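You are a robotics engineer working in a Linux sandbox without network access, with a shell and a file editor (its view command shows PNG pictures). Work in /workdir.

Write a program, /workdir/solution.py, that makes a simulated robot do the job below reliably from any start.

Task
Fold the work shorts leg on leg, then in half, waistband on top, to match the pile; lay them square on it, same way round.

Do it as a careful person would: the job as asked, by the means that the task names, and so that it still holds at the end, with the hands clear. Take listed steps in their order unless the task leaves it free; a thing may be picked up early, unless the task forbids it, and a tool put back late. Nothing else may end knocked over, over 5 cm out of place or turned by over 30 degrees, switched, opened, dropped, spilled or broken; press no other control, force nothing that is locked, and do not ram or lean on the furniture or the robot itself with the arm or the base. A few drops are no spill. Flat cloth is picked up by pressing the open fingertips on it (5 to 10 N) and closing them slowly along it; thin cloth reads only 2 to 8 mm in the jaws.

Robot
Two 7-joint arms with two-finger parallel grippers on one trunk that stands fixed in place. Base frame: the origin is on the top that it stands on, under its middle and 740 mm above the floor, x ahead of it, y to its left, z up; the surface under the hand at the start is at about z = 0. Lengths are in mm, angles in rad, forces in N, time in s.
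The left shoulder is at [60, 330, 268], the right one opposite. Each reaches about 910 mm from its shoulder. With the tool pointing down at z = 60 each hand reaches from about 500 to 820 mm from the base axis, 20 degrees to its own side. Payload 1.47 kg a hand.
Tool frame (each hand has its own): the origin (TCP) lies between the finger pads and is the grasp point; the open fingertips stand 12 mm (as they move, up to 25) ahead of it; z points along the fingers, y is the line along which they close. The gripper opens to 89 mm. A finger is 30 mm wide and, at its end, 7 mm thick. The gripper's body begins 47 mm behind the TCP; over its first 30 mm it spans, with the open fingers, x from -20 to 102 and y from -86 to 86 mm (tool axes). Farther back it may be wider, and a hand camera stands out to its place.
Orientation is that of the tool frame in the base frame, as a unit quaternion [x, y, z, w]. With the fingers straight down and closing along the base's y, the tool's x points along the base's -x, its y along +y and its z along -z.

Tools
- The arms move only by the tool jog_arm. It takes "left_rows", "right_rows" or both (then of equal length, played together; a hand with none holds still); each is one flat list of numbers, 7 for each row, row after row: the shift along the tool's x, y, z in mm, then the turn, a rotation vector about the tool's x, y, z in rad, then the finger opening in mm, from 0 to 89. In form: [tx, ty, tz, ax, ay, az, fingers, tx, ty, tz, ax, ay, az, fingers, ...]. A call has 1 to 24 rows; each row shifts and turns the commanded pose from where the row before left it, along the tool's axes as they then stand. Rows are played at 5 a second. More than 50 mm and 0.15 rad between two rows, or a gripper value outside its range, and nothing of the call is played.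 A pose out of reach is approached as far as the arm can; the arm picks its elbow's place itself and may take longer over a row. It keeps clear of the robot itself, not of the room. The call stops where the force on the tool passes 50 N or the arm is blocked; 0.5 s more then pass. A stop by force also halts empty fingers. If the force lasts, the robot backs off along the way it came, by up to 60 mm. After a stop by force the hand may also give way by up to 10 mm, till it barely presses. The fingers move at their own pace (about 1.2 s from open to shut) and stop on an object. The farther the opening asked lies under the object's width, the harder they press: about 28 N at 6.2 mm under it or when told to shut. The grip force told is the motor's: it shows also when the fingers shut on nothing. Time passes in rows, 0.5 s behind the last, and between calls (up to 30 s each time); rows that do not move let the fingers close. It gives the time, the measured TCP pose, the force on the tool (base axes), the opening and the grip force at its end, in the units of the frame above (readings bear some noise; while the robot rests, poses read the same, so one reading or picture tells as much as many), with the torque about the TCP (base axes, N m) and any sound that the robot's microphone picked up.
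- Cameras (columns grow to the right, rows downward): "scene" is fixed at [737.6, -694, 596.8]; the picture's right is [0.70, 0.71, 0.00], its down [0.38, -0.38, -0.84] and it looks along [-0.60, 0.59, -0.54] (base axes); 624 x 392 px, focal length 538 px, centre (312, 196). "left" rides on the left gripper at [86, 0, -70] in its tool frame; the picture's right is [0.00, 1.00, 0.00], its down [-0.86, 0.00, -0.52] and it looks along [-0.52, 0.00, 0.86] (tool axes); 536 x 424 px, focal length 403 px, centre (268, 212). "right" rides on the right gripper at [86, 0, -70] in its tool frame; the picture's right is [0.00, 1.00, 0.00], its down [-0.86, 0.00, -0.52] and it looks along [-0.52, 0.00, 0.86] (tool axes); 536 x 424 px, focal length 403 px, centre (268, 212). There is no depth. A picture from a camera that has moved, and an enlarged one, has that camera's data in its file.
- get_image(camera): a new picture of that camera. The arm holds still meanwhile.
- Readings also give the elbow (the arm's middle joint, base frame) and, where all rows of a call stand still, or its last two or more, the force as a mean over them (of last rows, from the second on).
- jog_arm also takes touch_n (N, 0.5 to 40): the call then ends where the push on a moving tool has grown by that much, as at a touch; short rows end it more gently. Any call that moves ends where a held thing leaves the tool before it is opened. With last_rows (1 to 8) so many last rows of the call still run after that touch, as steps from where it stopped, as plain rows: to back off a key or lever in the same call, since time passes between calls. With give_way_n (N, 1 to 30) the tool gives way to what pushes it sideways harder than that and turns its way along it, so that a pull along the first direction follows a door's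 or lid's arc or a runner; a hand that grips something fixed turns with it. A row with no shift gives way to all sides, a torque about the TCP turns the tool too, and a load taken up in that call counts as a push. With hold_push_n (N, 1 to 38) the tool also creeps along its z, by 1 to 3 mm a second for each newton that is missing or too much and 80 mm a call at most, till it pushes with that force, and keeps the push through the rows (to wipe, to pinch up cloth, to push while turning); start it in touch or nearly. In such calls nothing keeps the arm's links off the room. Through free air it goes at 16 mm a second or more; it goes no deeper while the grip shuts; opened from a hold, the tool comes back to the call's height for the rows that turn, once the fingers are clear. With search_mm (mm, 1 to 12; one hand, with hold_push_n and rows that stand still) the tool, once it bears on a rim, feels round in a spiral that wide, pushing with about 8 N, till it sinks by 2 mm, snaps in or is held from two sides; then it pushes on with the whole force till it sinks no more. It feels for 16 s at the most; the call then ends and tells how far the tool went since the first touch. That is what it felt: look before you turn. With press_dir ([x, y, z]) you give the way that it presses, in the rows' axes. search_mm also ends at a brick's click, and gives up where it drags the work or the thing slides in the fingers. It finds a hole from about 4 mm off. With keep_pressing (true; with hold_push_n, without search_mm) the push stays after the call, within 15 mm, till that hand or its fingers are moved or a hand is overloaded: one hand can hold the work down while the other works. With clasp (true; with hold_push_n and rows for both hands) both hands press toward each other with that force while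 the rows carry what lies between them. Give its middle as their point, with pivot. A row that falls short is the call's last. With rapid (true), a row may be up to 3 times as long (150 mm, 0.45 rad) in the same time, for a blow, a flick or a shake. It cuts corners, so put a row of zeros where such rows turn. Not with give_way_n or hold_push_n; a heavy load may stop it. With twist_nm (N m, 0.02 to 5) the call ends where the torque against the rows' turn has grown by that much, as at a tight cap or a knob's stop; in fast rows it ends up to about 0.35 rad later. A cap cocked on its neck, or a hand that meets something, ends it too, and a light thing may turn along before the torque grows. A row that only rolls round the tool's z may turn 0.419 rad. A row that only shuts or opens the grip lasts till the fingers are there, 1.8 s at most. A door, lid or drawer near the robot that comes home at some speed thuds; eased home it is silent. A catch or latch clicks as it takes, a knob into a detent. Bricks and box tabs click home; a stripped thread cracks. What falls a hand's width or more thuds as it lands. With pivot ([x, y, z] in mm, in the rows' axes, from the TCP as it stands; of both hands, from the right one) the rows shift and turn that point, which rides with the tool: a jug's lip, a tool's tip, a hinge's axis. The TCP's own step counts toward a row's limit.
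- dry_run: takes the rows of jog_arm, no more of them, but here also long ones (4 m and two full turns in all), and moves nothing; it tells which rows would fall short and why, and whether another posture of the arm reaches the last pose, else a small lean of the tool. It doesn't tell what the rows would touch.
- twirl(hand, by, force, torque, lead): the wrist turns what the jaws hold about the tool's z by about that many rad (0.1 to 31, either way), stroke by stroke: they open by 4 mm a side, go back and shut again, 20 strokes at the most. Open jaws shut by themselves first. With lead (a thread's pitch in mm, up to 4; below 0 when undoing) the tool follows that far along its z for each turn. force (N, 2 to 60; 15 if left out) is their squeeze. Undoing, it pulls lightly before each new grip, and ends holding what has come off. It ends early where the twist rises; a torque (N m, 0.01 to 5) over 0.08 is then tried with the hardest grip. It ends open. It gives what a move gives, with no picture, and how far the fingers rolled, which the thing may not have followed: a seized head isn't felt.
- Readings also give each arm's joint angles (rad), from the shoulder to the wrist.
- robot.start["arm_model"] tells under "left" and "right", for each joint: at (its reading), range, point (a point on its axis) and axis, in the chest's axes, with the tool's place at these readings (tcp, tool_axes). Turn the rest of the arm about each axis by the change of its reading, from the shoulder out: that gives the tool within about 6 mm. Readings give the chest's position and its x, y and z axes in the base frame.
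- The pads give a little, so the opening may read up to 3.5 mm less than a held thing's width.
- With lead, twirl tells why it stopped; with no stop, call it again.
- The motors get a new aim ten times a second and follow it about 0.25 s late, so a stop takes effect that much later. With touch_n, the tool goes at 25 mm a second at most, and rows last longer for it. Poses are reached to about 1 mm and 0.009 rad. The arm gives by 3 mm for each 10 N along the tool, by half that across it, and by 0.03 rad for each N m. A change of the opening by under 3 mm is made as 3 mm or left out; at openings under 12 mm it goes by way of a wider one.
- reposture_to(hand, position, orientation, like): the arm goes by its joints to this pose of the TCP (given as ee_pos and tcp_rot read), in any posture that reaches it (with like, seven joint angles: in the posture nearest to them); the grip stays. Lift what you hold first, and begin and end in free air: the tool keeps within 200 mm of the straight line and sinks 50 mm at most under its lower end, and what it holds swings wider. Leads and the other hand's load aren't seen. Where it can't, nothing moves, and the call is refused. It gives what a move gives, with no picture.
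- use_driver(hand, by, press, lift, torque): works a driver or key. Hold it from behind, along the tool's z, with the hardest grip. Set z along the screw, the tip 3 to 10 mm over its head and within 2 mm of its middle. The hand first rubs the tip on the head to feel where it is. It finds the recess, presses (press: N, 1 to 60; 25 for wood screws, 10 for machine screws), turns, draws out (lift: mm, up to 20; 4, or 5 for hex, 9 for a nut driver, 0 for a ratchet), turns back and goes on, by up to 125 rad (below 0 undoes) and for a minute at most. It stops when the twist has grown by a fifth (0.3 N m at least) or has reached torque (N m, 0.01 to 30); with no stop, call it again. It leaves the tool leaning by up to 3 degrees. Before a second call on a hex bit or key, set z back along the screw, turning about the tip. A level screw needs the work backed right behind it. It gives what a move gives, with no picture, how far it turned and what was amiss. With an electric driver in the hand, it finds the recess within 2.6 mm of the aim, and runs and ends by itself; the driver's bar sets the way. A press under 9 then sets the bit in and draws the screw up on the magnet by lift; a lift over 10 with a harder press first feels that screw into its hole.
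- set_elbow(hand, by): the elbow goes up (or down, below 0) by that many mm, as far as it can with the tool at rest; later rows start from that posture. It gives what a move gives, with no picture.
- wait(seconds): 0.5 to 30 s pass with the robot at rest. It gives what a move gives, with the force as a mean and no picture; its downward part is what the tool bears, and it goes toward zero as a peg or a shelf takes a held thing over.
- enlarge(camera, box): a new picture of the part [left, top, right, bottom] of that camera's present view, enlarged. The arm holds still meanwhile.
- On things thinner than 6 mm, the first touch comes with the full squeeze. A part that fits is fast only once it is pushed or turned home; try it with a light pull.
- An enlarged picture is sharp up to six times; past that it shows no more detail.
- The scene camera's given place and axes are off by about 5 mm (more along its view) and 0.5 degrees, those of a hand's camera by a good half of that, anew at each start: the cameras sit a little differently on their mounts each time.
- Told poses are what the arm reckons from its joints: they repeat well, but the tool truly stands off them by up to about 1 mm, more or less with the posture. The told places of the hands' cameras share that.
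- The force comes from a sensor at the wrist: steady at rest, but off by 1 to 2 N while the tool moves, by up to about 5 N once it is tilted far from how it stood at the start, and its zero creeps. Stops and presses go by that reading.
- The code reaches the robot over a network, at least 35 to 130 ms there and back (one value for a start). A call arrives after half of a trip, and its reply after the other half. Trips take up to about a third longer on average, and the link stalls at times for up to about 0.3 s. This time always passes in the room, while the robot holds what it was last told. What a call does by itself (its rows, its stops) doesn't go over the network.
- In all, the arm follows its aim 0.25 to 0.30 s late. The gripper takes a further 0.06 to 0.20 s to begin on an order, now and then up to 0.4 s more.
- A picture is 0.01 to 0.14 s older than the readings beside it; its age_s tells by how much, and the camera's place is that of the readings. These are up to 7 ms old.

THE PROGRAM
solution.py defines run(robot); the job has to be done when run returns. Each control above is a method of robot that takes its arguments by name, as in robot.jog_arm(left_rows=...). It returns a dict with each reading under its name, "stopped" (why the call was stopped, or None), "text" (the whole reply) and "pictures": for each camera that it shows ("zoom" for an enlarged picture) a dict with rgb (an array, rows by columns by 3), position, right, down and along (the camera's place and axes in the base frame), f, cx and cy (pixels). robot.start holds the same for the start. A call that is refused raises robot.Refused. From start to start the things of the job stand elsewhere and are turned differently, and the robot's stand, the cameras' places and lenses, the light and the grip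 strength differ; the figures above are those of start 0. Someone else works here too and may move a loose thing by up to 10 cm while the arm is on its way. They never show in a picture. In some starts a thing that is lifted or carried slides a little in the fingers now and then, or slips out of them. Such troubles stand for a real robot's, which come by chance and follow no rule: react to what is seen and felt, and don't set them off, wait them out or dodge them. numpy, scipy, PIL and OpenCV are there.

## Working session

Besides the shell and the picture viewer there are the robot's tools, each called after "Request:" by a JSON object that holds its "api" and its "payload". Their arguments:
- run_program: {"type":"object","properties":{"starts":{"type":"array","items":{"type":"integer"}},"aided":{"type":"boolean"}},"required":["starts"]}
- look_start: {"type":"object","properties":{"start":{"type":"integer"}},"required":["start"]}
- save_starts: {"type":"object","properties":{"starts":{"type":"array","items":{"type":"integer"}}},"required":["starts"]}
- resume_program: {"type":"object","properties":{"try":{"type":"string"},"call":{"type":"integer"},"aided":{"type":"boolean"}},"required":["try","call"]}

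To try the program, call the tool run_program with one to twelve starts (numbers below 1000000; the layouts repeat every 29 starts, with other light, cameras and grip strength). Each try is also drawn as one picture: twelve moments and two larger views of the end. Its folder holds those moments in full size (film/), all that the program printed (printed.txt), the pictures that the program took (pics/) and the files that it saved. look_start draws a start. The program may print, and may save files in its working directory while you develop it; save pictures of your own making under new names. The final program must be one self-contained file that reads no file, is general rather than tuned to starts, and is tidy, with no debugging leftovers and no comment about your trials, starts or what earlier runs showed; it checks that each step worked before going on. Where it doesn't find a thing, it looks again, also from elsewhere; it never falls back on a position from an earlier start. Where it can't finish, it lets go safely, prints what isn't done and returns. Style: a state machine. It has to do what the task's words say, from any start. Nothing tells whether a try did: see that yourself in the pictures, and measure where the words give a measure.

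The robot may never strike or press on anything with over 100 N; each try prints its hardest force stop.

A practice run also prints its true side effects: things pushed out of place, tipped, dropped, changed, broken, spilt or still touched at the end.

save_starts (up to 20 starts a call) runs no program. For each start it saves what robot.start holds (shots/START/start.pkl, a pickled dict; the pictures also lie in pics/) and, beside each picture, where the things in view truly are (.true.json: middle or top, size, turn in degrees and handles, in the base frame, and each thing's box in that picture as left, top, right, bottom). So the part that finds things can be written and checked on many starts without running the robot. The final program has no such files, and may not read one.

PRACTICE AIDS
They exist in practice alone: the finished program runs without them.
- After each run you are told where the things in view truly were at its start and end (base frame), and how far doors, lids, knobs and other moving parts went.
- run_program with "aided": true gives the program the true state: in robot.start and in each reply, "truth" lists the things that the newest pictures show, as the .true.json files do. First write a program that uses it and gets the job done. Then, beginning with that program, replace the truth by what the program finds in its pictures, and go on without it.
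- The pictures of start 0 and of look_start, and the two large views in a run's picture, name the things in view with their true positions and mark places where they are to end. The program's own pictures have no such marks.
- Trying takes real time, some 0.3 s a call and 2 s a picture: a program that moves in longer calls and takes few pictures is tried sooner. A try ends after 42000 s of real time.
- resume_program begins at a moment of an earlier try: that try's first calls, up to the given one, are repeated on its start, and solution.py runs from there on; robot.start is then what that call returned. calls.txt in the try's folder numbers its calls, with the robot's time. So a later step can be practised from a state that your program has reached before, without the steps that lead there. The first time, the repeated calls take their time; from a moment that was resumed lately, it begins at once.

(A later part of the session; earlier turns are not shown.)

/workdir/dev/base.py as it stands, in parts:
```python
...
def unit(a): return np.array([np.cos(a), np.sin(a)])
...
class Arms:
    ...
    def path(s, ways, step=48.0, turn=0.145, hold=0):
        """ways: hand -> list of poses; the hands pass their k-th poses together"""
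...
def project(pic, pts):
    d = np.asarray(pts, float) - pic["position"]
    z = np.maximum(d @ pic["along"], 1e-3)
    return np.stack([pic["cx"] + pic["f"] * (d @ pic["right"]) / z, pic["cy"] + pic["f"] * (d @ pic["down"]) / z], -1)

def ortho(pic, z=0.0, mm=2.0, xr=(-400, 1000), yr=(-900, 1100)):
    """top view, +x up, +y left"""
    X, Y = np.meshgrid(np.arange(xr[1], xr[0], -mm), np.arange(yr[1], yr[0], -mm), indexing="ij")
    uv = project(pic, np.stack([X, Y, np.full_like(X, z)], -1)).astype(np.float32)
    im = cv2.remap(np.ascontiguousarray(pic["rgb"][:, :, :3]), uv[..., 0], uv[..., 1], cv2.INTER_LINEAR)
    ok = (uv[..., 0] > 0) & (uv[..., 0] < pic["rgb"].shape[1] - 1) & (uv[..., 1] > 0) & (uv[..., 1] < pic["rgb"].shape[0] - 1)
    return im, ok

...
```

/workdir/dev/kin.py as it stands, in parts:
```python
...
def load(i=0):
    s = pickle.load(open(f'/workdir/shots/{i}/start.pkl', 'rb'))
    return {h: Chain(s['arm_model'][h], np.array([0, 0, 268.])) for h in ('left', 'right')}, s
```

View /workdir/dev/a.png

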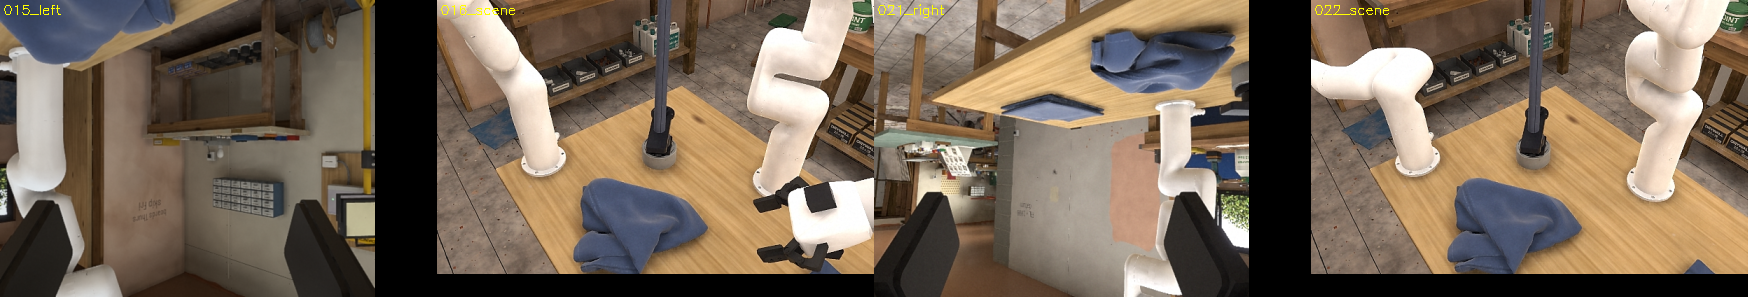

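```bash
cd /workdir && ls && cat dev/base.py
```

```text
dev
pics
runs
shots
solution.py
start0
import time
import numpy as np
import cv2
from scipy.spatial.transform import Rotation as Rot

HANDS = ("left", "right")
SHOULDER = {"left": np.array([60.0, 330.0]), "right": np.array([60.0, -330.0])}
CAM_AT = np.array([86.0, 0.0, -70.0])
CAM_TILT = np.arctan2(0.518, 0.8555)

def say(*a):
    with open("say.txt", "a") as f: print(*a, file=f)
def unit(a): return np.array([np.cos(a), np.sin(a)])
def ang(v): return float(np.arctan2(v[1], v[0]))
def wrap(a): return (a + np.pi) % (2 * np.pi) - np.pi

def rot_of(pose):
    """pose: x, y, z, heading of the camera's side, lean of the fingers (x, y), opening"""
    lean = Rot.from_rotvec([pose[5], -pose[4], 0.0]).as_matrix()
    return lean @ Rot.from_rotvec([0, 0, pose[3]]).as_matrix() @ np.diag([1.0, -1.0, -1.0])

def P(x, y, z, head=0.0, lean=(0.0, 0.0), g=89.0):
    return np.array([x, y, z, head, lean[0], lean[1], g], float)

def look_pose(cam, head=0.0, tilt=0.0, g=89.0):
    """camera at cam looking down, tilted by tilt toward the heading"""
    p = P(0, 0, 0, head, unit(head) * (CAM_TILT + tilt), g)
    p[:3] = np.array(cam, float) - rot_of(p) @ CAM_AT
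    return p

class Arms:
    def __init__(s, robot):
        s.r = robot
        s.last = robot.start
        s.q = {}
        s.t0 = time.time()
        for h in HANDS:
            s.q[h] = np.zeros(7)
            w = s.last[h + "_width"]
            s.q[h][6] = 89.0 if w > 85 else (0.0 if s.last[h + "_gripper_force"] > 8 else w)
            j = s.last[h + "_joint angles"]
            s.q[h][3] = ang(np.array(s.last[h + "_ee_pos"][:2]) - SHOULDER[h]) + (j[6] if h == "left" else -j[6])
            s.sync(h)
    def sync(s, h):
        R = Rot.from_quat(s.last[h + "_tcp_rot"]).as_matrix()
        z = R[:, 2]
        n = np.linalg.norm(z[:2])
        lean = z[:2] / max(n, 1e-9) * np.arctan2(n, -z[2])
        flat = Rot.from_rotvec([lean[1], -lean[0], 0.0]).as_matrix().T @ R
        q = s.q[h].copy()
        q[:3] = s.last[h + "_ee_pos"]
        q[3] += wrap(ang(flat[:2, 0]) - q[3])
        q[4:6] = lean
        s.q[h] = q
    def rows(s, h, path):
        p = s.q[h]
        out = []
        for q in path:
            R = rot_of(p)
            out += list(R.T @ (q[:3] - p[:3])) + list(Rot.from_matrix(R.T @ rot_of(q)).as_rotvec()) + [q[6]]
            p = q
        return [round(float(v), 5) for v in out]
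    def play(s, paths, **kw):
        n = len(next(iter(paths.values())))
        for i in range(0, n, 24):
            a = {h + "_rows": s.rows(h, pa[i:i + 24]) for h, pa in paths.items()}
            s.last = s.r.jog_arm(**a, **kw)
            for h, pa in paths.items():
                s.q[h] = np.array(pa[i:i + 24][-1])
            if s.last["stopped"] or 'hold_push_n' in kw:
                for h in paths: s.sync(h)
                if s.last["stopped"]:
                    if "touch_n" not in kw: say("stopped:", s.last["stopped"][:150])
                    return False
        return True
    def path(s, ways, step=48.0, turn=0.145, hold=0):
        """ways: hand -> list of poses; the hands pass their k-th poses together"""
        out = {h: [] for h in ways}
        at = {h: s.q[h] for h in ways}
        for k in range(len(next(iter(ways.values())))):
            n = 1
            for h in ways:
                d = ways[h][k] - at[h]
                n = max(n, int(np.ceil(np.linalg.norm(d[:3]) / step)))
                while max(Rot.from_matrix(rot_of(at[h] + d * i / n).T @ rot_of(at[h] + d * (i + 1) / n)).magnitude() for i in range(n)) > turn: n += 1
            for h in ways:
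                for i in range(n):
                    q = at[h] + (ways[h][k] - at[h]) * (i + 1) / n
                    q[6] = ways[h][k][6]
                    out[h].append(q)
                at[h] = ways[h][k]
        for h in ways: out[h] += [at[h]] * hold
        return out
    def move(s, step=48.0, turn=0.145, hold=0, **kw):
        ways = {h: np.atleast_2d(kw.pop(h)) for h in HANDS if h in kw}
        return s.play(s.path(ways, step, turn, hold), **kw)
    def at(s, h, x=None, y=None, z=None, head=None, lean=None, g=None):
        q = s.q[h].copy()
        for i, v in ((0, x), (1, y), (2, z), (3, head), (slice(4, 6), lean), (6, g)):
            if v is not None: q[i] = v
        return q
    def show(s, tag=""):
        L = s.last
        o = []
        for h in HANDS:
            e = np.linalg.norm(np.array(L[h+'_ee_pos'])-s.q[h][:3]); a = Rot.from_matrix(rot_of(s.q[h]).T @ Rot.from_quat(L[h+"_tcp_rot"]).as_matrix()).magnitude()
            o.append(f"{h[0]} {np.round(L[h+'_ee_pos']).astype(int).tolist()} e{e:.0f}/{a:.2f} w{L[h+'_width']} F{L[h+'_wrist_force']}")
        say(f"{tag} t{L['clock']} real{time.time()-s.t0:.0f}", *o)
    def snap(s, cam):
        r = s.r.get_image(camera=cam)
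        s.tr = r.get("truth")
        return r["pictures"][cam]

def truth(A):
    th = getattr(A, "tr", None) or A.last["truth"]
    s = [t for t in th if t["name"].startswith("blue")]
    return s[0] if s else None

def project(pic, pts):
    d = np.asarray(pts, float) - pic["position"]
    z = np.maximum(d @ pic["along"], 1e-3)
    return np.stack([pic["cx"] + pic["f"] * (d @ pic["right"]) / z, pic["cy"] + pic["f"] * (d @ pic["down"]) / z], -1)

def ortho(pic, z=0.0, mm=2.0, xr=(-400, 1000), yr=(-900, 1100)):
    """top view, +x up, +y left"""
    X, Y = np.meshgrid(np.arange(xr[1], xr[0], -mm), np.arange(yr[1], yr[0], -mm), indexing="ij")
    uv = project(pic, np.stack([X, Y, np.full_like(X, z)], -1)).astype(np.float32)
    im = cv2.remap(np.ascontiguousarray(pic["rgb"][:, :, :3]), uv[..., 0], uv[..., 1], cv2.INTER_LINEAR)
    ok = (uv[..., 0] > 0) & (uv[..., 0] < pic["rgb"].shape[1] - 1) & (uv[..., 1] > 0) & (uv[..., 1] < pic["rgb"].shape[0] - 1)
    return im, ok

class Log:
    def __init__(s): s.items = []
    def add(s, A, cam, tag):
        import pickle
        p = A.snap(cam); t = None
        if A.tr:
            t = [x for x in A.tr if x["name"].startswith("blue")]; t = t[0] if t else None
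        s.items.append(dict(tag=tag, pic=p, truth=t, q={h: A.q[h].copy() for h in HANDS}))
        pickle.dump(s.items, open("log.pkl", "wb"))
        return p

def pinch(A, h, xy, head, z0=110, g=89.0, push=7.0, lean=(0, 0), zt=None):
    A.move(**{h: [P(xy[0], xy[1], z0, head, lean, g)]})
    if zt is not None: A.move(**{h: A.at(h, z=zt)}, step=25)
    A.move(**{h: A.at(h, z=0)}, step=5, touch_n=4); A.show("touch")
    A.play({h: [A.at(h, g=v) for v in list(np.linspace(g, 0, 9)) + [0, 0]]}, hold_push_n=push); A.show("shut")

def kp(A, L, cam, tag):
    L.add(A, cam, tag); T = truth(A)
    k = dict(zip(["Oa", "Ob", "Wb", "Wa", "N", "c"], np.array(T["own_corners"] + [T["neck"], T["centre"]])))
    say(tag, T["lies_open"], {n: v.astype(int).tolist() for n, v in k.items()})
    return k

def pinch2(A, spots, g=56.0, push=7.0, zt=45):
    """spots: hand -> (xy, head, lean)"""
    A.move(**{h: [P(*s[0], 130, s[1], s[2], g), P(*s[0], zt, s[1], s[2], g)] for h, s in spots.items()})
    A.move(**{h: A.at(h, z=5) for h in spots}, step=5, touch_n=3); A.show("touch")
    gs = [g, g] + list(np.arange(g - 7, 13, -7)) + [0, 0]
    A.play({h: [A.at(h, g=v) for v in gs] for h in spots}, hold_push_n=push); A.show("shut")

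def reach_lean(h, xy, z=0):
    d = np.array(xy[:2]) - SHOULDER[h]; r = np.linalg.norm(d)
    need = max((r - 660) / 250, 0) + max(z - 400, 0) / 400 + (max(z - 250, 0) * max(r - 400, 0)) / 2e5
    return d / r * min(need, 1.3)
def near_head(h, xy, hd, period=np.pi):
    az = ang(np.array(xy[:2]) - SHOULDER[h])
    return az + (hd - az + period / 2) % period - period / 2
def H(A, h, p, head=None, g=None):
    return P(*p, A.q[h][3] if head is None else head, reach_lean(h, p, p[2]), A.q[h][6] if g is None else g)
```

```bash
cd /workdir && cat dev/kin.py && cat dev/show.py && cat dev/mm.py && cat dev/e7.py && ls runs
```

```text
import numpy as np, pickle
from scipy.spatial.transform import Rotation as Rot
def rodr(a, t):
    K = np.array([[0, -a[2], a[1]], [a[2], 0, -a[0]], [-a[1], a[0], 0]])
    return np.eye(3) + np.sin(t) * K + (1 - np.cos(t)) * K @ K
class Chain:
    def __init__(s, m, chest):
        s.at = np.array(m["at"]); s.lim = np.array(m["range"])
        s.pt = np.array(m["point"]) + chest; s.ax = np.array(m["axis"]); s.ax /= np.linalg.norm(s.ax, axis=1)[:, None]
        s.tcp = np.array(m["tcp"]) + chest; s.R0 = np.array(m["tool_axes"]).T
    def fk(s, q):
        R = np.eye(3); t = np.zeros(3); P = []; A = []
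        for i in range(7):
            P.append(R @ s.pt[i] + t); A.append(R @ s.ax[i])
            Ri = rodr(s.ax[i], q[i] - s.at[i])
            t = t + R @ (s.pt[i] - Ri @ s.pt[i]); R = R @ Ri
        return R @ s.tcp + t, R @ s.R0, np.array(P), np.array(A)
    def ik(s, p, R, q, ref=None, it=60):
        q = np.array(q, float)
        for _ in range(it):
            x, Q, P, A = s.fk(q)
            e = np.r_[(p - x) / 300, Rot.from_matrix(R @ Q.T).as_rotvec()]
            J = np.vstack([np.cross(A, x - P).T / 300, A.T])
            Ji = J.T @ np.linalg.inv(J @ J.T + 1e-3 * np.eye(6))
            d = Ji @ e
            if ref is not None: d += 0.1 * (np.eye(7) - Ji @ J) @ (ref - q)
            d *= min(1, 0.4 / max(1e-9, np.abs(d).max()))
            q = np.clip(q + d, s.lim[:, 0] + .03, s.lim[:, 1] - .03)
            if np.abs(d).max() < 1e-3: break
        x, Q, P, A = s.fk(q)
        return q, np.linalg.norm(p - x), Rot.from_matrix(R @ Q.T).magnitude()
def load(i=0):
    s = pickle.load(open(f'/workdir/shots/{i}/start.pkl', 'rb'))
    return {h: Chain(s['arm_model'][h], np.array([0, 0, 268.])) for h in ('left', 'right')}, s
import sys,pickle,glob; sys.path.insert(0,'/workdir/dev')
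from base import *
# show.py cols scale tags(comma or all) dirs...
cols,sc,tags=int(sys.argv[1]),float(sys.argv[2]),sys.argv[3].split(',')
ims=[]
for d in sys.argv[4:]:
    for it in pickle.load(open(d+'/log.pkl','rb')):
        if tags!=['all'] and it['tag'] not in tags: continue
        p=it['pic']; im=p['rgb'][:,:,::-1].copy(); t=it['truth']
        flip=p['down'][2]>0.3
        if flip: im=im[::-1,::-1].copy()
        if t:
            for n,x in zip(['Oa','Ob','Wb','Wa','N'],t['own_corners']+[t['neck']]):
                u=project(p,x)
                if flip: u=np.array(im.shape[1::-1])-u
                if np.abs(u).max()<5000:
                    u=tuple(int(v) for v in u); cv2.circle(im,u,3,(0,0,255),-1); cv2.putText(im,n,u,0,.6,(0,255,0),1)
        im=cv2.resize(im,None,fx=sc,fy=sc,interpolation=cv2.INTER_AREA)
        cv2.putText(im,d.split('start')[-1]+' '+it['tag'],(3,14),0,0.45,(0,255,255),1); ims.append(im)
H=max(i.shape[0] for i in ims);W=max(i.shape[1] for i in ims)
ims=[cv2.copyMakeBorder(i,0,H-i.shape[0],0,W-i.shape[1],0) for i in ims]
while len(ims)%cols: ims.append(np.zeros_like(ims[0]))
cv2.imwrite('/workdir/dev/a.png',np.vstack([np.hstack(ims[k:k+cols]) for k in range(0,len(ims),cols)]))
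import sys,cv2,numpy as np
# usage: mm.py out cols scale files...
out,cols,sc=sys.argv[1],int(sys.argv[2]),float(sys.argv[3])
ims=[]
for f in sys.argv[4:]:
    im=cv2.imread(f); im=cv2.resize(im,None,fx=sc,fy=sc,interpolation=cv2.INTER_AREA if sc<1 else cv2.INTER_CUBIC)
    cv2.putText(im,f.split('/')[-1][:-4],(3,14),0,0.45,(0,255,255),1); ims.append(im)
H=max(i.shape[0] for i in ims);W=max(i.shape[1] for i in ims)
ims=[cv2.copyMakeBorder(i,0,H-i.shape[0],0,W-i.shape[1],0) for i in ims]
while len(ims)%cols: ims.append(np.zeros_like(ims[0]))
cv2.imwrite(out,np.vstack([np.hstack(ims[k:k+cols]) for k in range(0,len(ims),cols)]))
def run(robot):
    A = Arms(robot)
    def dry(tag, **w):
        r = robot.dry_run(**{h + "_rows": A.rows(h, [np.array(x) for x in np.atleast_2d(p)]) for h, p in w.items()})
        print(tag, r["text"][:420].replace("\n", " | "), [k for k in r if k not in ("text", "stopped", "pictures")] if tag == "a" else "")
    def go(tag, **w):
        A.move(**w); A.show(tag)
        print(tag, [(h[0], np.round(np.array(A.last[h + "_ee_pos"]) - A.q[h][:3]).tolist(), np.round(A.last[h + "_joint angles"], 2).tolist()) for h in w], [l for l in A.last["text"].split("\n") if ": [" not in l and len(l) > 40])
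    go("home", left=P(400, 330, 350), right=P(400, -330, 350))
    dry("a", right=P(260, -330, 25))
    dry("b", right=P(210, -330, 25))
    dry("c", right=P(170, -330, 25, 0, (-.4, 0)))
    dry("d", left=P(400, -330, 25), right=P(400, -600, 100))
    dry("e", left=P(400, -100, 100), right=P(400, -130, 100))
    go("near", right=P(260, -330, 60))
    go("near2", right=P(200, -330, 60))
    go("near3", right=P(170, -330, 60, 0, (-.4, 0)))
    go("back", right=P(400, -330, 350))
    go("hold", right=P(400, -150, 900, 0.5, unit(0.5) * 1.3), left=look_pose([400, 330, 220], 1.57, -1.57))
    A.snap("left"); A.snap("scene")
    go("grab", left=P(400, -150, 220, 1.57, (0, -1.57)))
    go("spread", left=P(400, 130, 560, 1.57, (0.2, -0.2)), right=P(400, -430, 560, -1.57, (0.3, 0)))
    go("hold2", left=P(400, -150, 900, -0.95, unit(-0.95) * 1.45), right=look_pose([400, -630, 220], -1.57, -1.57))
    A.snap("right"); A.snap("scene")
    go("grab2", right=P(400, -150, 220, -1.57, (0, 1.57)))
    go("spread", left=P(400, 130, 560, 1.57, (0.2, -0.2)), right=P(400, -430, 560, -1.57, (0.3, 0)))
    go("toofar", left=P(900, 130, 560, 1.57, (0.2, -0.2)))
    print(A.last["text"][-600:])
    go("return", left=P(400, 130, 560, 1.57, (0.2, -0.2)))
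002_start1
004_start1
005_start1
006_start0
006_start1
006_start12
006_start13
006_start16
006_start2
006_start22
006_start24
006_start26
006_start4
006_start6
006_start8
007_start1
007_start13
007_start16
007_start18
007_start20
007_start8
008_start16
009_start11
009_start13
009_start17
009_start18
009_start23
009_start27
010_start2
```

View /workdir/start0/pics/000_scene.png

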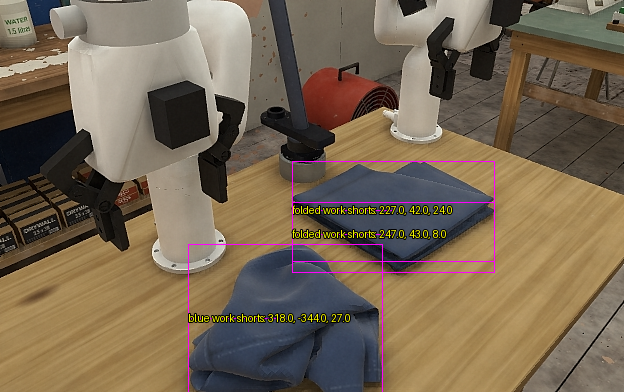

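```bash
cd /workdir && ls dev runs/006_start0 runs/009_start13 shots/0 shots/0/pics && cat dev/e6.py && python3 - <<'E'
import pickle,json,glob,numpy as np
for i in range(29):
    f=glob.glob(f'shots/{i}/pics/*scene.true.json')[0]
    t=json.load(open(f))
    if isinstance(t,dict): t=t.get('things',t)
    s=pickle.load(open(f'shots/{i}/start.pkl','rb'))
    print(i,[(x['name'][:4],np.round(x.get('centre',x.get('top'))).astype(int).tolist(),x.get('turn_deg',x.get('turn'))) for x in t if 'shorts' in x['name']], np.round(s['left_ee_pos']).astype(int).tolist(), np.round(s['right_ee_pos']).astype(int).tolist())
print(t)
E
```

```text
dev:
a.png
b.png
base.py
e1.py
e2.py
e3.py
e4.py
e5.py
e6.py
e7.py
kin.py
m0.png
m1.png
m2.png
mm.py
mont.py
mos.py
show.py

runs/006_start0:
calls.txt
film
film.png
pics
printed.txt
solution.py
survey.pkl

runs/009_start13:
calls.txt
film
film.png
log.pkl
pics
printed.txt
say.txt
solution.py

shots/0:
pics
start.pkl

shots/0/pics:
000_left.json
000_left.png
000_left.true.json
000_right.json
000_right.png
000_right.true.json
000_scene.json
000_scene.png
000_scene.true.json
def top(A, L, tag, y=-150):
    A.move(left=[H(A, "left", [A.q["left"][0], A.q["left"][1], 250], g=89), P(350, 400, 400, 0.0)], right=[H(A, "right", [A.q["right"][0], A.q["right"][1], 250], g=89), look_pose([400, y, 780])])
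    return kp(A, L, "right", tag)
def two(A, L, k, names, dist, y0, tag, zh, xend=230):
    a, b = sorted(names, key=lambda n: -k[n][1])
    sp = {}
    for h, n in (("left", a), ("right", b)):
        d = k["c"][:2] - k[n][:2]; d /= np.linalg.norm(d)
        xy = k[n][:2] + d * 22
        sp[h] = (xy, near_head(h, xy, ang(d)), reach_lean(h, xy))
    if np.linalg.norm(sp["left"][0] - sp["right"][0]) < 230:
        pinch2(A, {"left": sp["left"]})
        A.move(left=[A.at("left", z=90), H(A, "left", [350, sp["right"][0][1] + 250, 90])], right=[A.q["right"], A.at("right", y=-400)])
        k = kp(A, L, "right", tag + "mid")
        d = k["c"][:2] - k[b][:2]; d /= np.linalg.norm(d); xy = k[b][:2] + d * 22
        pinch2(A, {"right": (xy, near_head("right", xy, ang(d)), reach_lean("right", xy))})
    else:
        pinch2(A, sp)
    A.move(left=A.at("left", z=120), right=A.at("right", z=120))
    w = dist - 90
    A.move(left=H(A, "left", [450, y0 + w / 2, zh], 0.0), right=H(A, "right", [450, y0 - w / 2, zh], 0.0), hold=3); A.show("up")
    for i in range(10):
        f = np.array(A.last["right_mean force"])[1] - np.array(A.last["left_mean force"])[1]
        say("w", w, "f", f / 2)
        if f / 2 > 3: break
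        w += 15
        A.move(left=A.at("left", y=y0 + w / 2), right=A.at("right", y=y0 - w / 2), hold=2)
    kp(A, L, "scene", tag + "hang")
    W = lambda s: [H(A, s[0], [x, y0 + s[1] * w / 2, z]) for x, z in ((660, zh - 80), (660, 200), (560, 70), (xend, 45), (xend, 30))]
    A.move(left=W(("left", 1)), right=W(("right", -1)), step=35); A.show("laid")
    A.move(left=A.at("left", g=40), right=A.at("right", g=40))
    return top(A, L, tag, y0)
def run(robot):
    A = Arms(robot); L = Log()
    T = truth(A)
    c = np.array(T["centre"][:2]); a = ang(np.array(T["neck"][:2]) - c) - np.radians(-120)
    key = {381: 0, 359: 1, 372: 2, 435: 3, 389: 4, 385: 5}[int(robot.start["left_ee_pos"][0])]
    pts = [(475, -262), (490, -215), (490, -215), (475, -262), (300, -30), (300, -325)]
    d = np.array(pts[key]) - [353, -201]
    xy = c + np.array([[np.cos(a), -np.sin(a)], [np.sin(a), np.cos(a)]]) @ d
    A.move(right=P(c[0], c[1], 300), left=P(330, 400, 400, 0.0))
    pinch2(A, {"right": (xy, near_head("right", xy, ang(xy - c)), (0, 0))}, zt=60)
    A.move(right=[A.at("right", z=300), H(A, "right", [370, 30, 640], 0.0), H(A, "right", [370, 30, 520], 0.0), H(A, "right", [370, -420, 60], 0.0)], step=40)
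    A.move(right=A.at("right", g=89))
    k = top(A, L, "drag")
    if key in (0, 1, 2):
        k = two(A, L, k, ["Wa", "Wb"], 380, -100, "WW", 560)
        k = two(A, L, k, ["Wa", "Wb"], 380, -100, "WW2", 560)
    else:
        k = two(A, L, k, ["Oa", "Ob"], 560, -100, "OO", 560)
        k = two(A, L, k, ["Oa", "Wa"], 480, -100, "OW", 600)
0 [('blue', [318, -344, 27], None), ('fold', [227, 42, 24], None), ('fold', [247, 43, 8], None)] [385, -69, 332] [379, -517, 335]
1 [('blue', [353, -201, 27], None), ('fold', [372, 300, 24], None), ('fold', [391, 301, 8], None)] [462, 30, 365] [333, -396, 355]
2 [('blue', [241, -52, 27], None), ('fold', [500, 425, 24], None), ('fold', [515, 414, 8], None)] [415, 205, 303] [363, -146, 337]
3 [('blue', [293, -414, 27], None), ('fold', [257, 71, 24], None), ('fold', [280, 66, 8], None)] [463, -6, 359] [379, -517, 295]
4 [('blue', [203, -34, 27], None), ('fold', [493, 469, 24], None), ('fold', [496, 450, 8], None)] [398, 237, 330] [433, -164, 257]
5 [('blue', [378, -238, 27], None), ('fold', [299, 233, 24], None), ('fold', [316, 230, 8], None)] [388, -50, 294] [418, -473, 300]
6 [('blue', [227, -5, 27], None), ('fold', [490, 383, 24], None), ('fold', [488, 366, 8], None)] [420, 194, 257] [443, -132, 285]
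7 [('blue', [261, 10, 27], None), ('fold', [504, 399, 24], None), ('fold', [504, 381, 8], None)] [430, 172, 262] [373, -119, 301]
8 [('blue', [309, -142, 27], None), ('fold', [299, 250, 24], None), ('fold', [316, 241, 8], None)] [456, -77, 274] [369, -525, 367]
9 [('blue', [292, -157, 27], None), ('fold', [284, 233, 24], None), ('fold', [304, 232, 8], None)] [501, -18, 298] [431, -474, 265]
10 [('blue', [211, -36, 27], None), ('fold', [503, 408, 24], None)] [360, 153, 366] [441, -143, 294]
11 [('blue', [318, -52, 27], None), ('fold', [321, 357, 24], None), ('fold', [331, 342, 8], None)] [386, 69, 288] [402, -230, 311]
12 [('blue', [188, 22, 27], None)] [357, 161, 333] [364, -145, 326]
13 [('blue', [388, -71, 27], None)] [372, 121, 355] [443, -328, 279]
14 [('blue', [234, 14, 27], None), ('fold', [474, 448, 24], None), ('fold', [490, 436, 8], None)] [401, 230, 300] [445, -127, 279]
15 [('blue', [354, -135, 27], None), ('fold', [363, 314, 24], None)] [390, -35, 317] [438, -497, 297]
16 [('blue', [367, -228, 27], None)] [319, -29, 366] [348, -494, 367]
17 [('blue', [288, -98, 27], None), ('fold', [317, 421, 24], None), ('fold', [336, 423, 8], None)] [382, 83, 285] [346, -185, 350]
18 [('blue', [385, -166, 27], None), ('fold', [307, 305, 24], None), ('fold', [329, 300, 8], None)] [390, 40, 307] [492, -360, 289]
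19 [('blue', [295, -105, 27], None)] [388, 48, 328] [335, -319, 345]
20 [('blue', [350, -166, 27], None), ('fold', [286, 250, 24], None), ('fold', [306, 250, 8], None)] [490, 4, 331] [431, -474, 299]
21 [('blue', [304, -114, 27], None)] [385, 70, 342] [375, -272, 362]
22 [('blue', [147, -56, 27], None)] [461, 34, 355] [403, -388, 306]
23 [('blue', [327, -39, 27], None), ('fold', [301, 391, 24], None), ('fold', [318, 389, 8], None)] [360, 156, 321] [419, -196, 266]
24 [('blue', [161, -66, 27], None), ('fold', [519, 350, 24], None), ('fold', [532, 335, 8], None)] [463, 7, 299] [379, -343, 327]
25 [('blue', [295, -355, 27], None), ('fold', [244, 78, 24], None), ('fold', [263, 80, 8], None)] [463, -10, 268] [439, -467, 293]
26 [('blue', [382, -359, 27], None), ('fold', [255, 54, 24], None), ('fold', [268, 42, 8], None)] [389, -39, 335] [363, -501, 283]
27 [('blue', [375, -10, 27], None), ('fold', [322, 342, 24], None), ('fold', [340, 341, 8], None)] [435, 157, 284] [492, -347, 262]
28 [('blue', [222, -17, 27], None), ('fold', [528, 390, 24], None), ('fold', [539, 374, 8], None)] [429, 173, 303] [370, -127, 348]
[{'name': 'blue work shorts', 'centre': [222.0, -17.0, 27.0], 'corners': [[290.0, 164.0, 6.0], [187.0, 146.0, 2.0], [106.0, -115.0, 28.0], [338.0, -126.0, 2.0]], 'top_z': 85.0, 'own_corners': [[227.0, 40.0, 2.0], [130.0, -38.0, 1.0], [175.0, -2.0, 13.0], [170.0, 55.0, 1.0]], 'lies_open': 0.24, 'neck': [94.0, -80.0, 33.0], 'box': [198, 262, 400, 392]}, {'name': 'folded work shorts', 'centre': [528.0, 390.0, 24.0], 'size': [317.0, 278.0, 16.0], 'yaw': 60.0, 'tilt': 0, 'foot_top_z': [16.0, 32.0], 'box': [495, 353, 619, 392]}, {'name': 'folded work shorts', 'centre': [539.0, 374.0, 8.0], 'size': [317.0, 278.0, 16.0], 'yaw': 57.0, 'tilt': 0, 'foot_top_z': [-3.0, 18.0], 'box':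 [492, 359, 499, 392]}]
```

```bash
cd /workdir && cat dev/mos.py && python3 - <<'E'
import sys,pickle; sys.path.insert(0,'dev')
from base import *
ims=[]
for i in (0,1,2,8,13,22,24,26):
    S=pickle.load(open(f'runs/006_start{i}/survey.pkl','rb'))
    if i==0: print(type(S), len(S), S[0].keys() if isinstance(S,list) and isinstance(S[0],dict) else type(S))
E
```

```text
import sys,pickle; sys.path.insert(0,'dev')
from base import *
ims=[]
for i in [0,1,2,4,6,8,12,13,16,22,24,26]:
    d=pickle.load(open(f'runs/006_start{i}/survey.pkl','rb'))
    out=None
    for p in d['pics'][::-1]:
        im,ok=ortho(p,mm=4,xr=(-200,1000),yr=(-900,1000))
        m=np.ones((424,536,3),np.uint8)*255; m[285:,:130]=0; m[285:,406:]=0
        ok&=ortho(dict(p,rgb=m),mm=4,xr=(-200,1000),yr=(-900,1000))[0][...,0]>250
        if out is None: out=np.zeros_like(im)
        out[ok]=im[ok]
    out=out[:,:,::-1].copy()
    for x in range(-200,1001,200): cv2.line(out,(0,(1000-x)//4),(500,(1000-x)//4),(255,255,255) if x else (0,0,255),1)
    for y in range(-800,1001,200): cv2.line(out,((1000-y)//4,0),((1000-y)//4,400),(255,255,255) if y else (0,0,255),1)
    for y in (330,-330): cv2.circle(out,((1000-y)//4,(1000-60)//4),16,(0,255,0),1)
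    cv2.putText(out,str(i),(5,25),0,.8,(0,255,255),2); ims.append(out)
cv2.imwrite('dev/a.png',np.vstack([np.hstack(ims[k:k+3]) for k in range(0,12,3)]))
<class 'dict'> 2 <class 'dict'>
```

View /workdir/runs/009_start13/film.png

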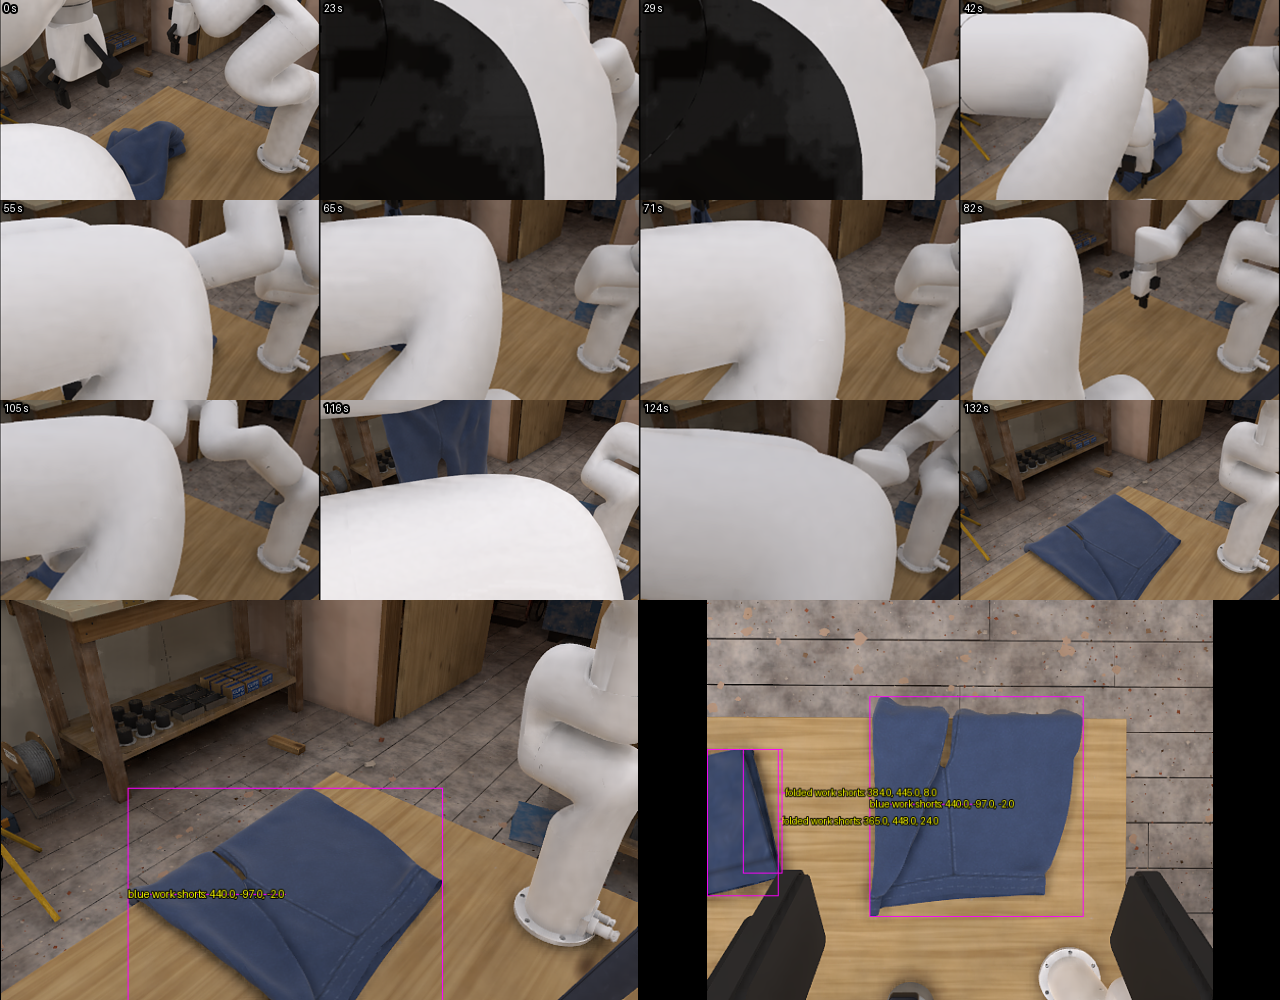

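```bash
cd /workdir && python3 dev/mos.py
```

```text
(no output)
```

View /workdir/dev/a.png

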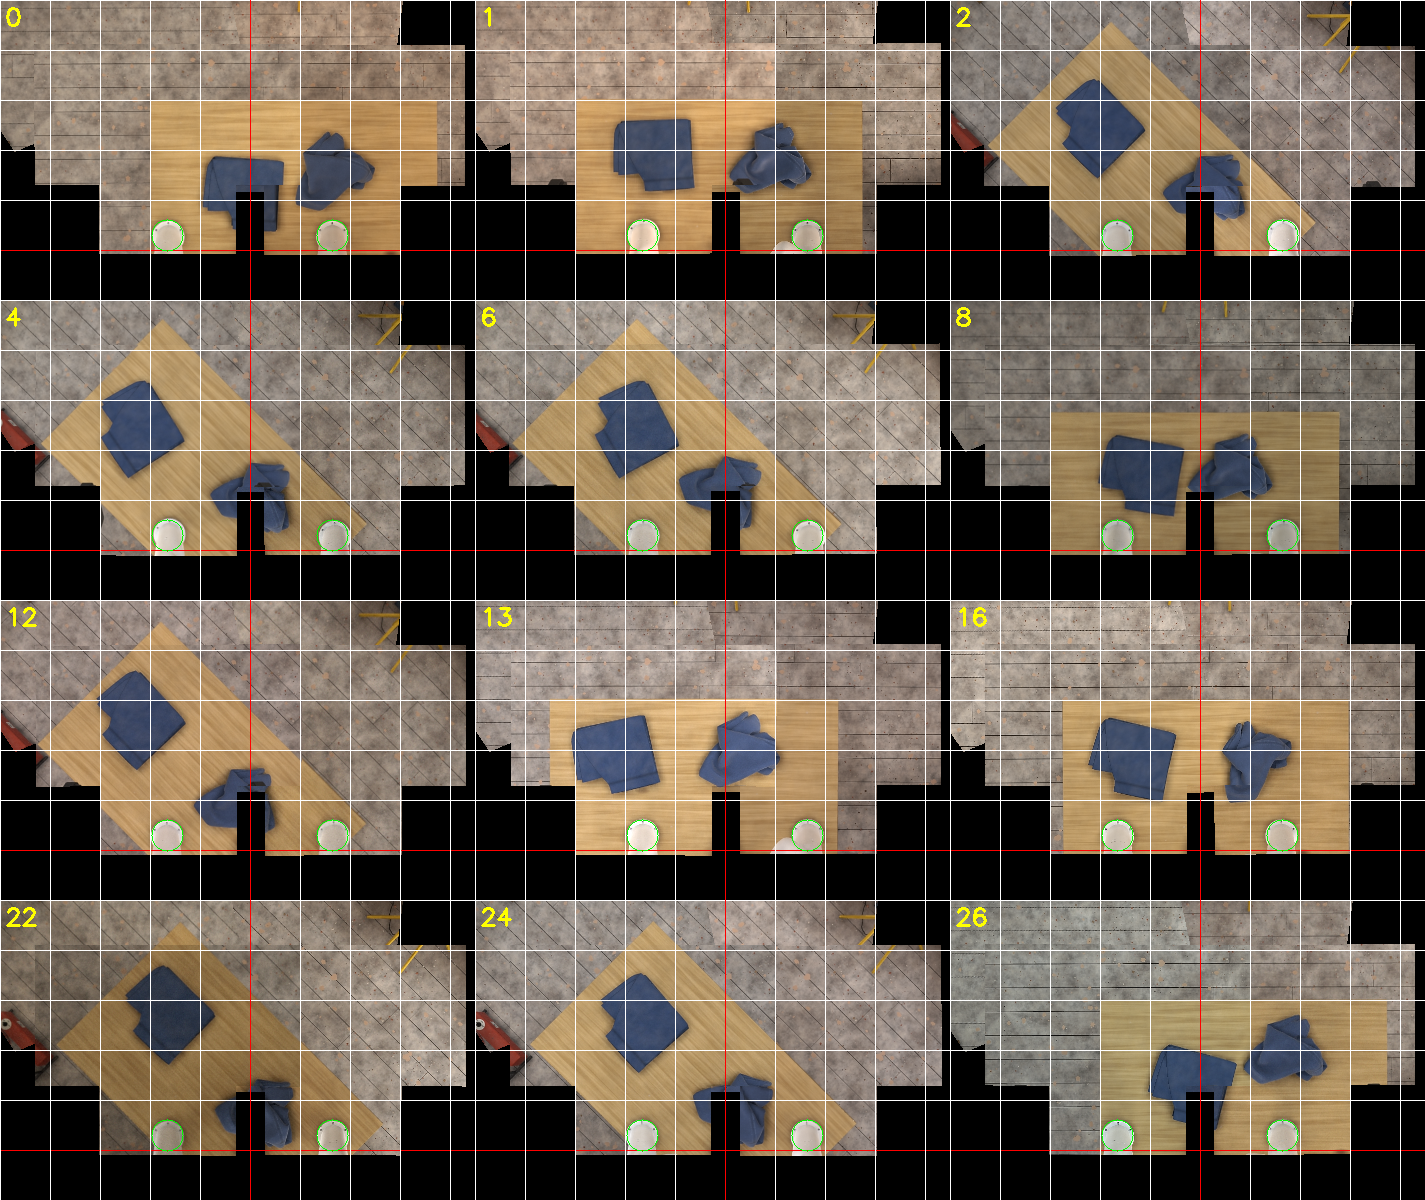

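```bash
cd /workdir && python3 - <<'E'
import sys,pickle; sys.path.insert(0,'dev')
from base import *
ims=[]
for i in (1,13,2,16):
    d=pickle.load(open(f'runs/006_start{i}/survey.pkl','rb'))
    T=d['truth']
    T=[t for tt in (T if isinstance(T[0],list) else [T]) for t in tt if t['name'].startswith('fold')]
    t=[t for t in T if t['centre'][2]>20][0]; print(i,t, [ (u['centre'],u['yaw'],u['size']) for u in T][:2])
    c=np.array(t['centre'][:2])
    best=min(d['pics'],key=lambda p:np.linalg.norm(project(p,t['centre'])-[268,190]))
    im,ok=ortho(best,z=28,mm=0.7,xr=(c[0]-230,c[0]+230),yr=(c[1]-230,c[1]+230))
    im=np.clip(im[:,:,::-1]*1.5,0,255).astype(np.uint8).copy()
    for u,col in zip(T[:2],((0,0,255),(0,255,0))):
        a=np.radians(u['yaw']); e=unit(a); f=unit(a+np.pi/2); cc=np.array(u['centre'][:2])
        pts=[cc+e*sx*u['size'][0]/2+f*sy*u['size'][1]/2 for sx,sy in((1,1),(1,-1),(-1,-1),(-1,1))]
        px=np.array([[(c[1]+230-p[1])/.7,(c[0]+230-p[0])/.7] for p in pts]).astype(np.int32)
        cv2.polylines(im,[px],True,col,1)
    ims.append(im[:650,:650])
cv2.imwrite('dev/a.png',np.vstack([np.hstack(ims[:2]),np.hstack(ims[2:])]))
E
```

```text
Traceback (most recent call last):
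  File "<stdin>", line 8, in <module>
IndexError: list index out of range
```

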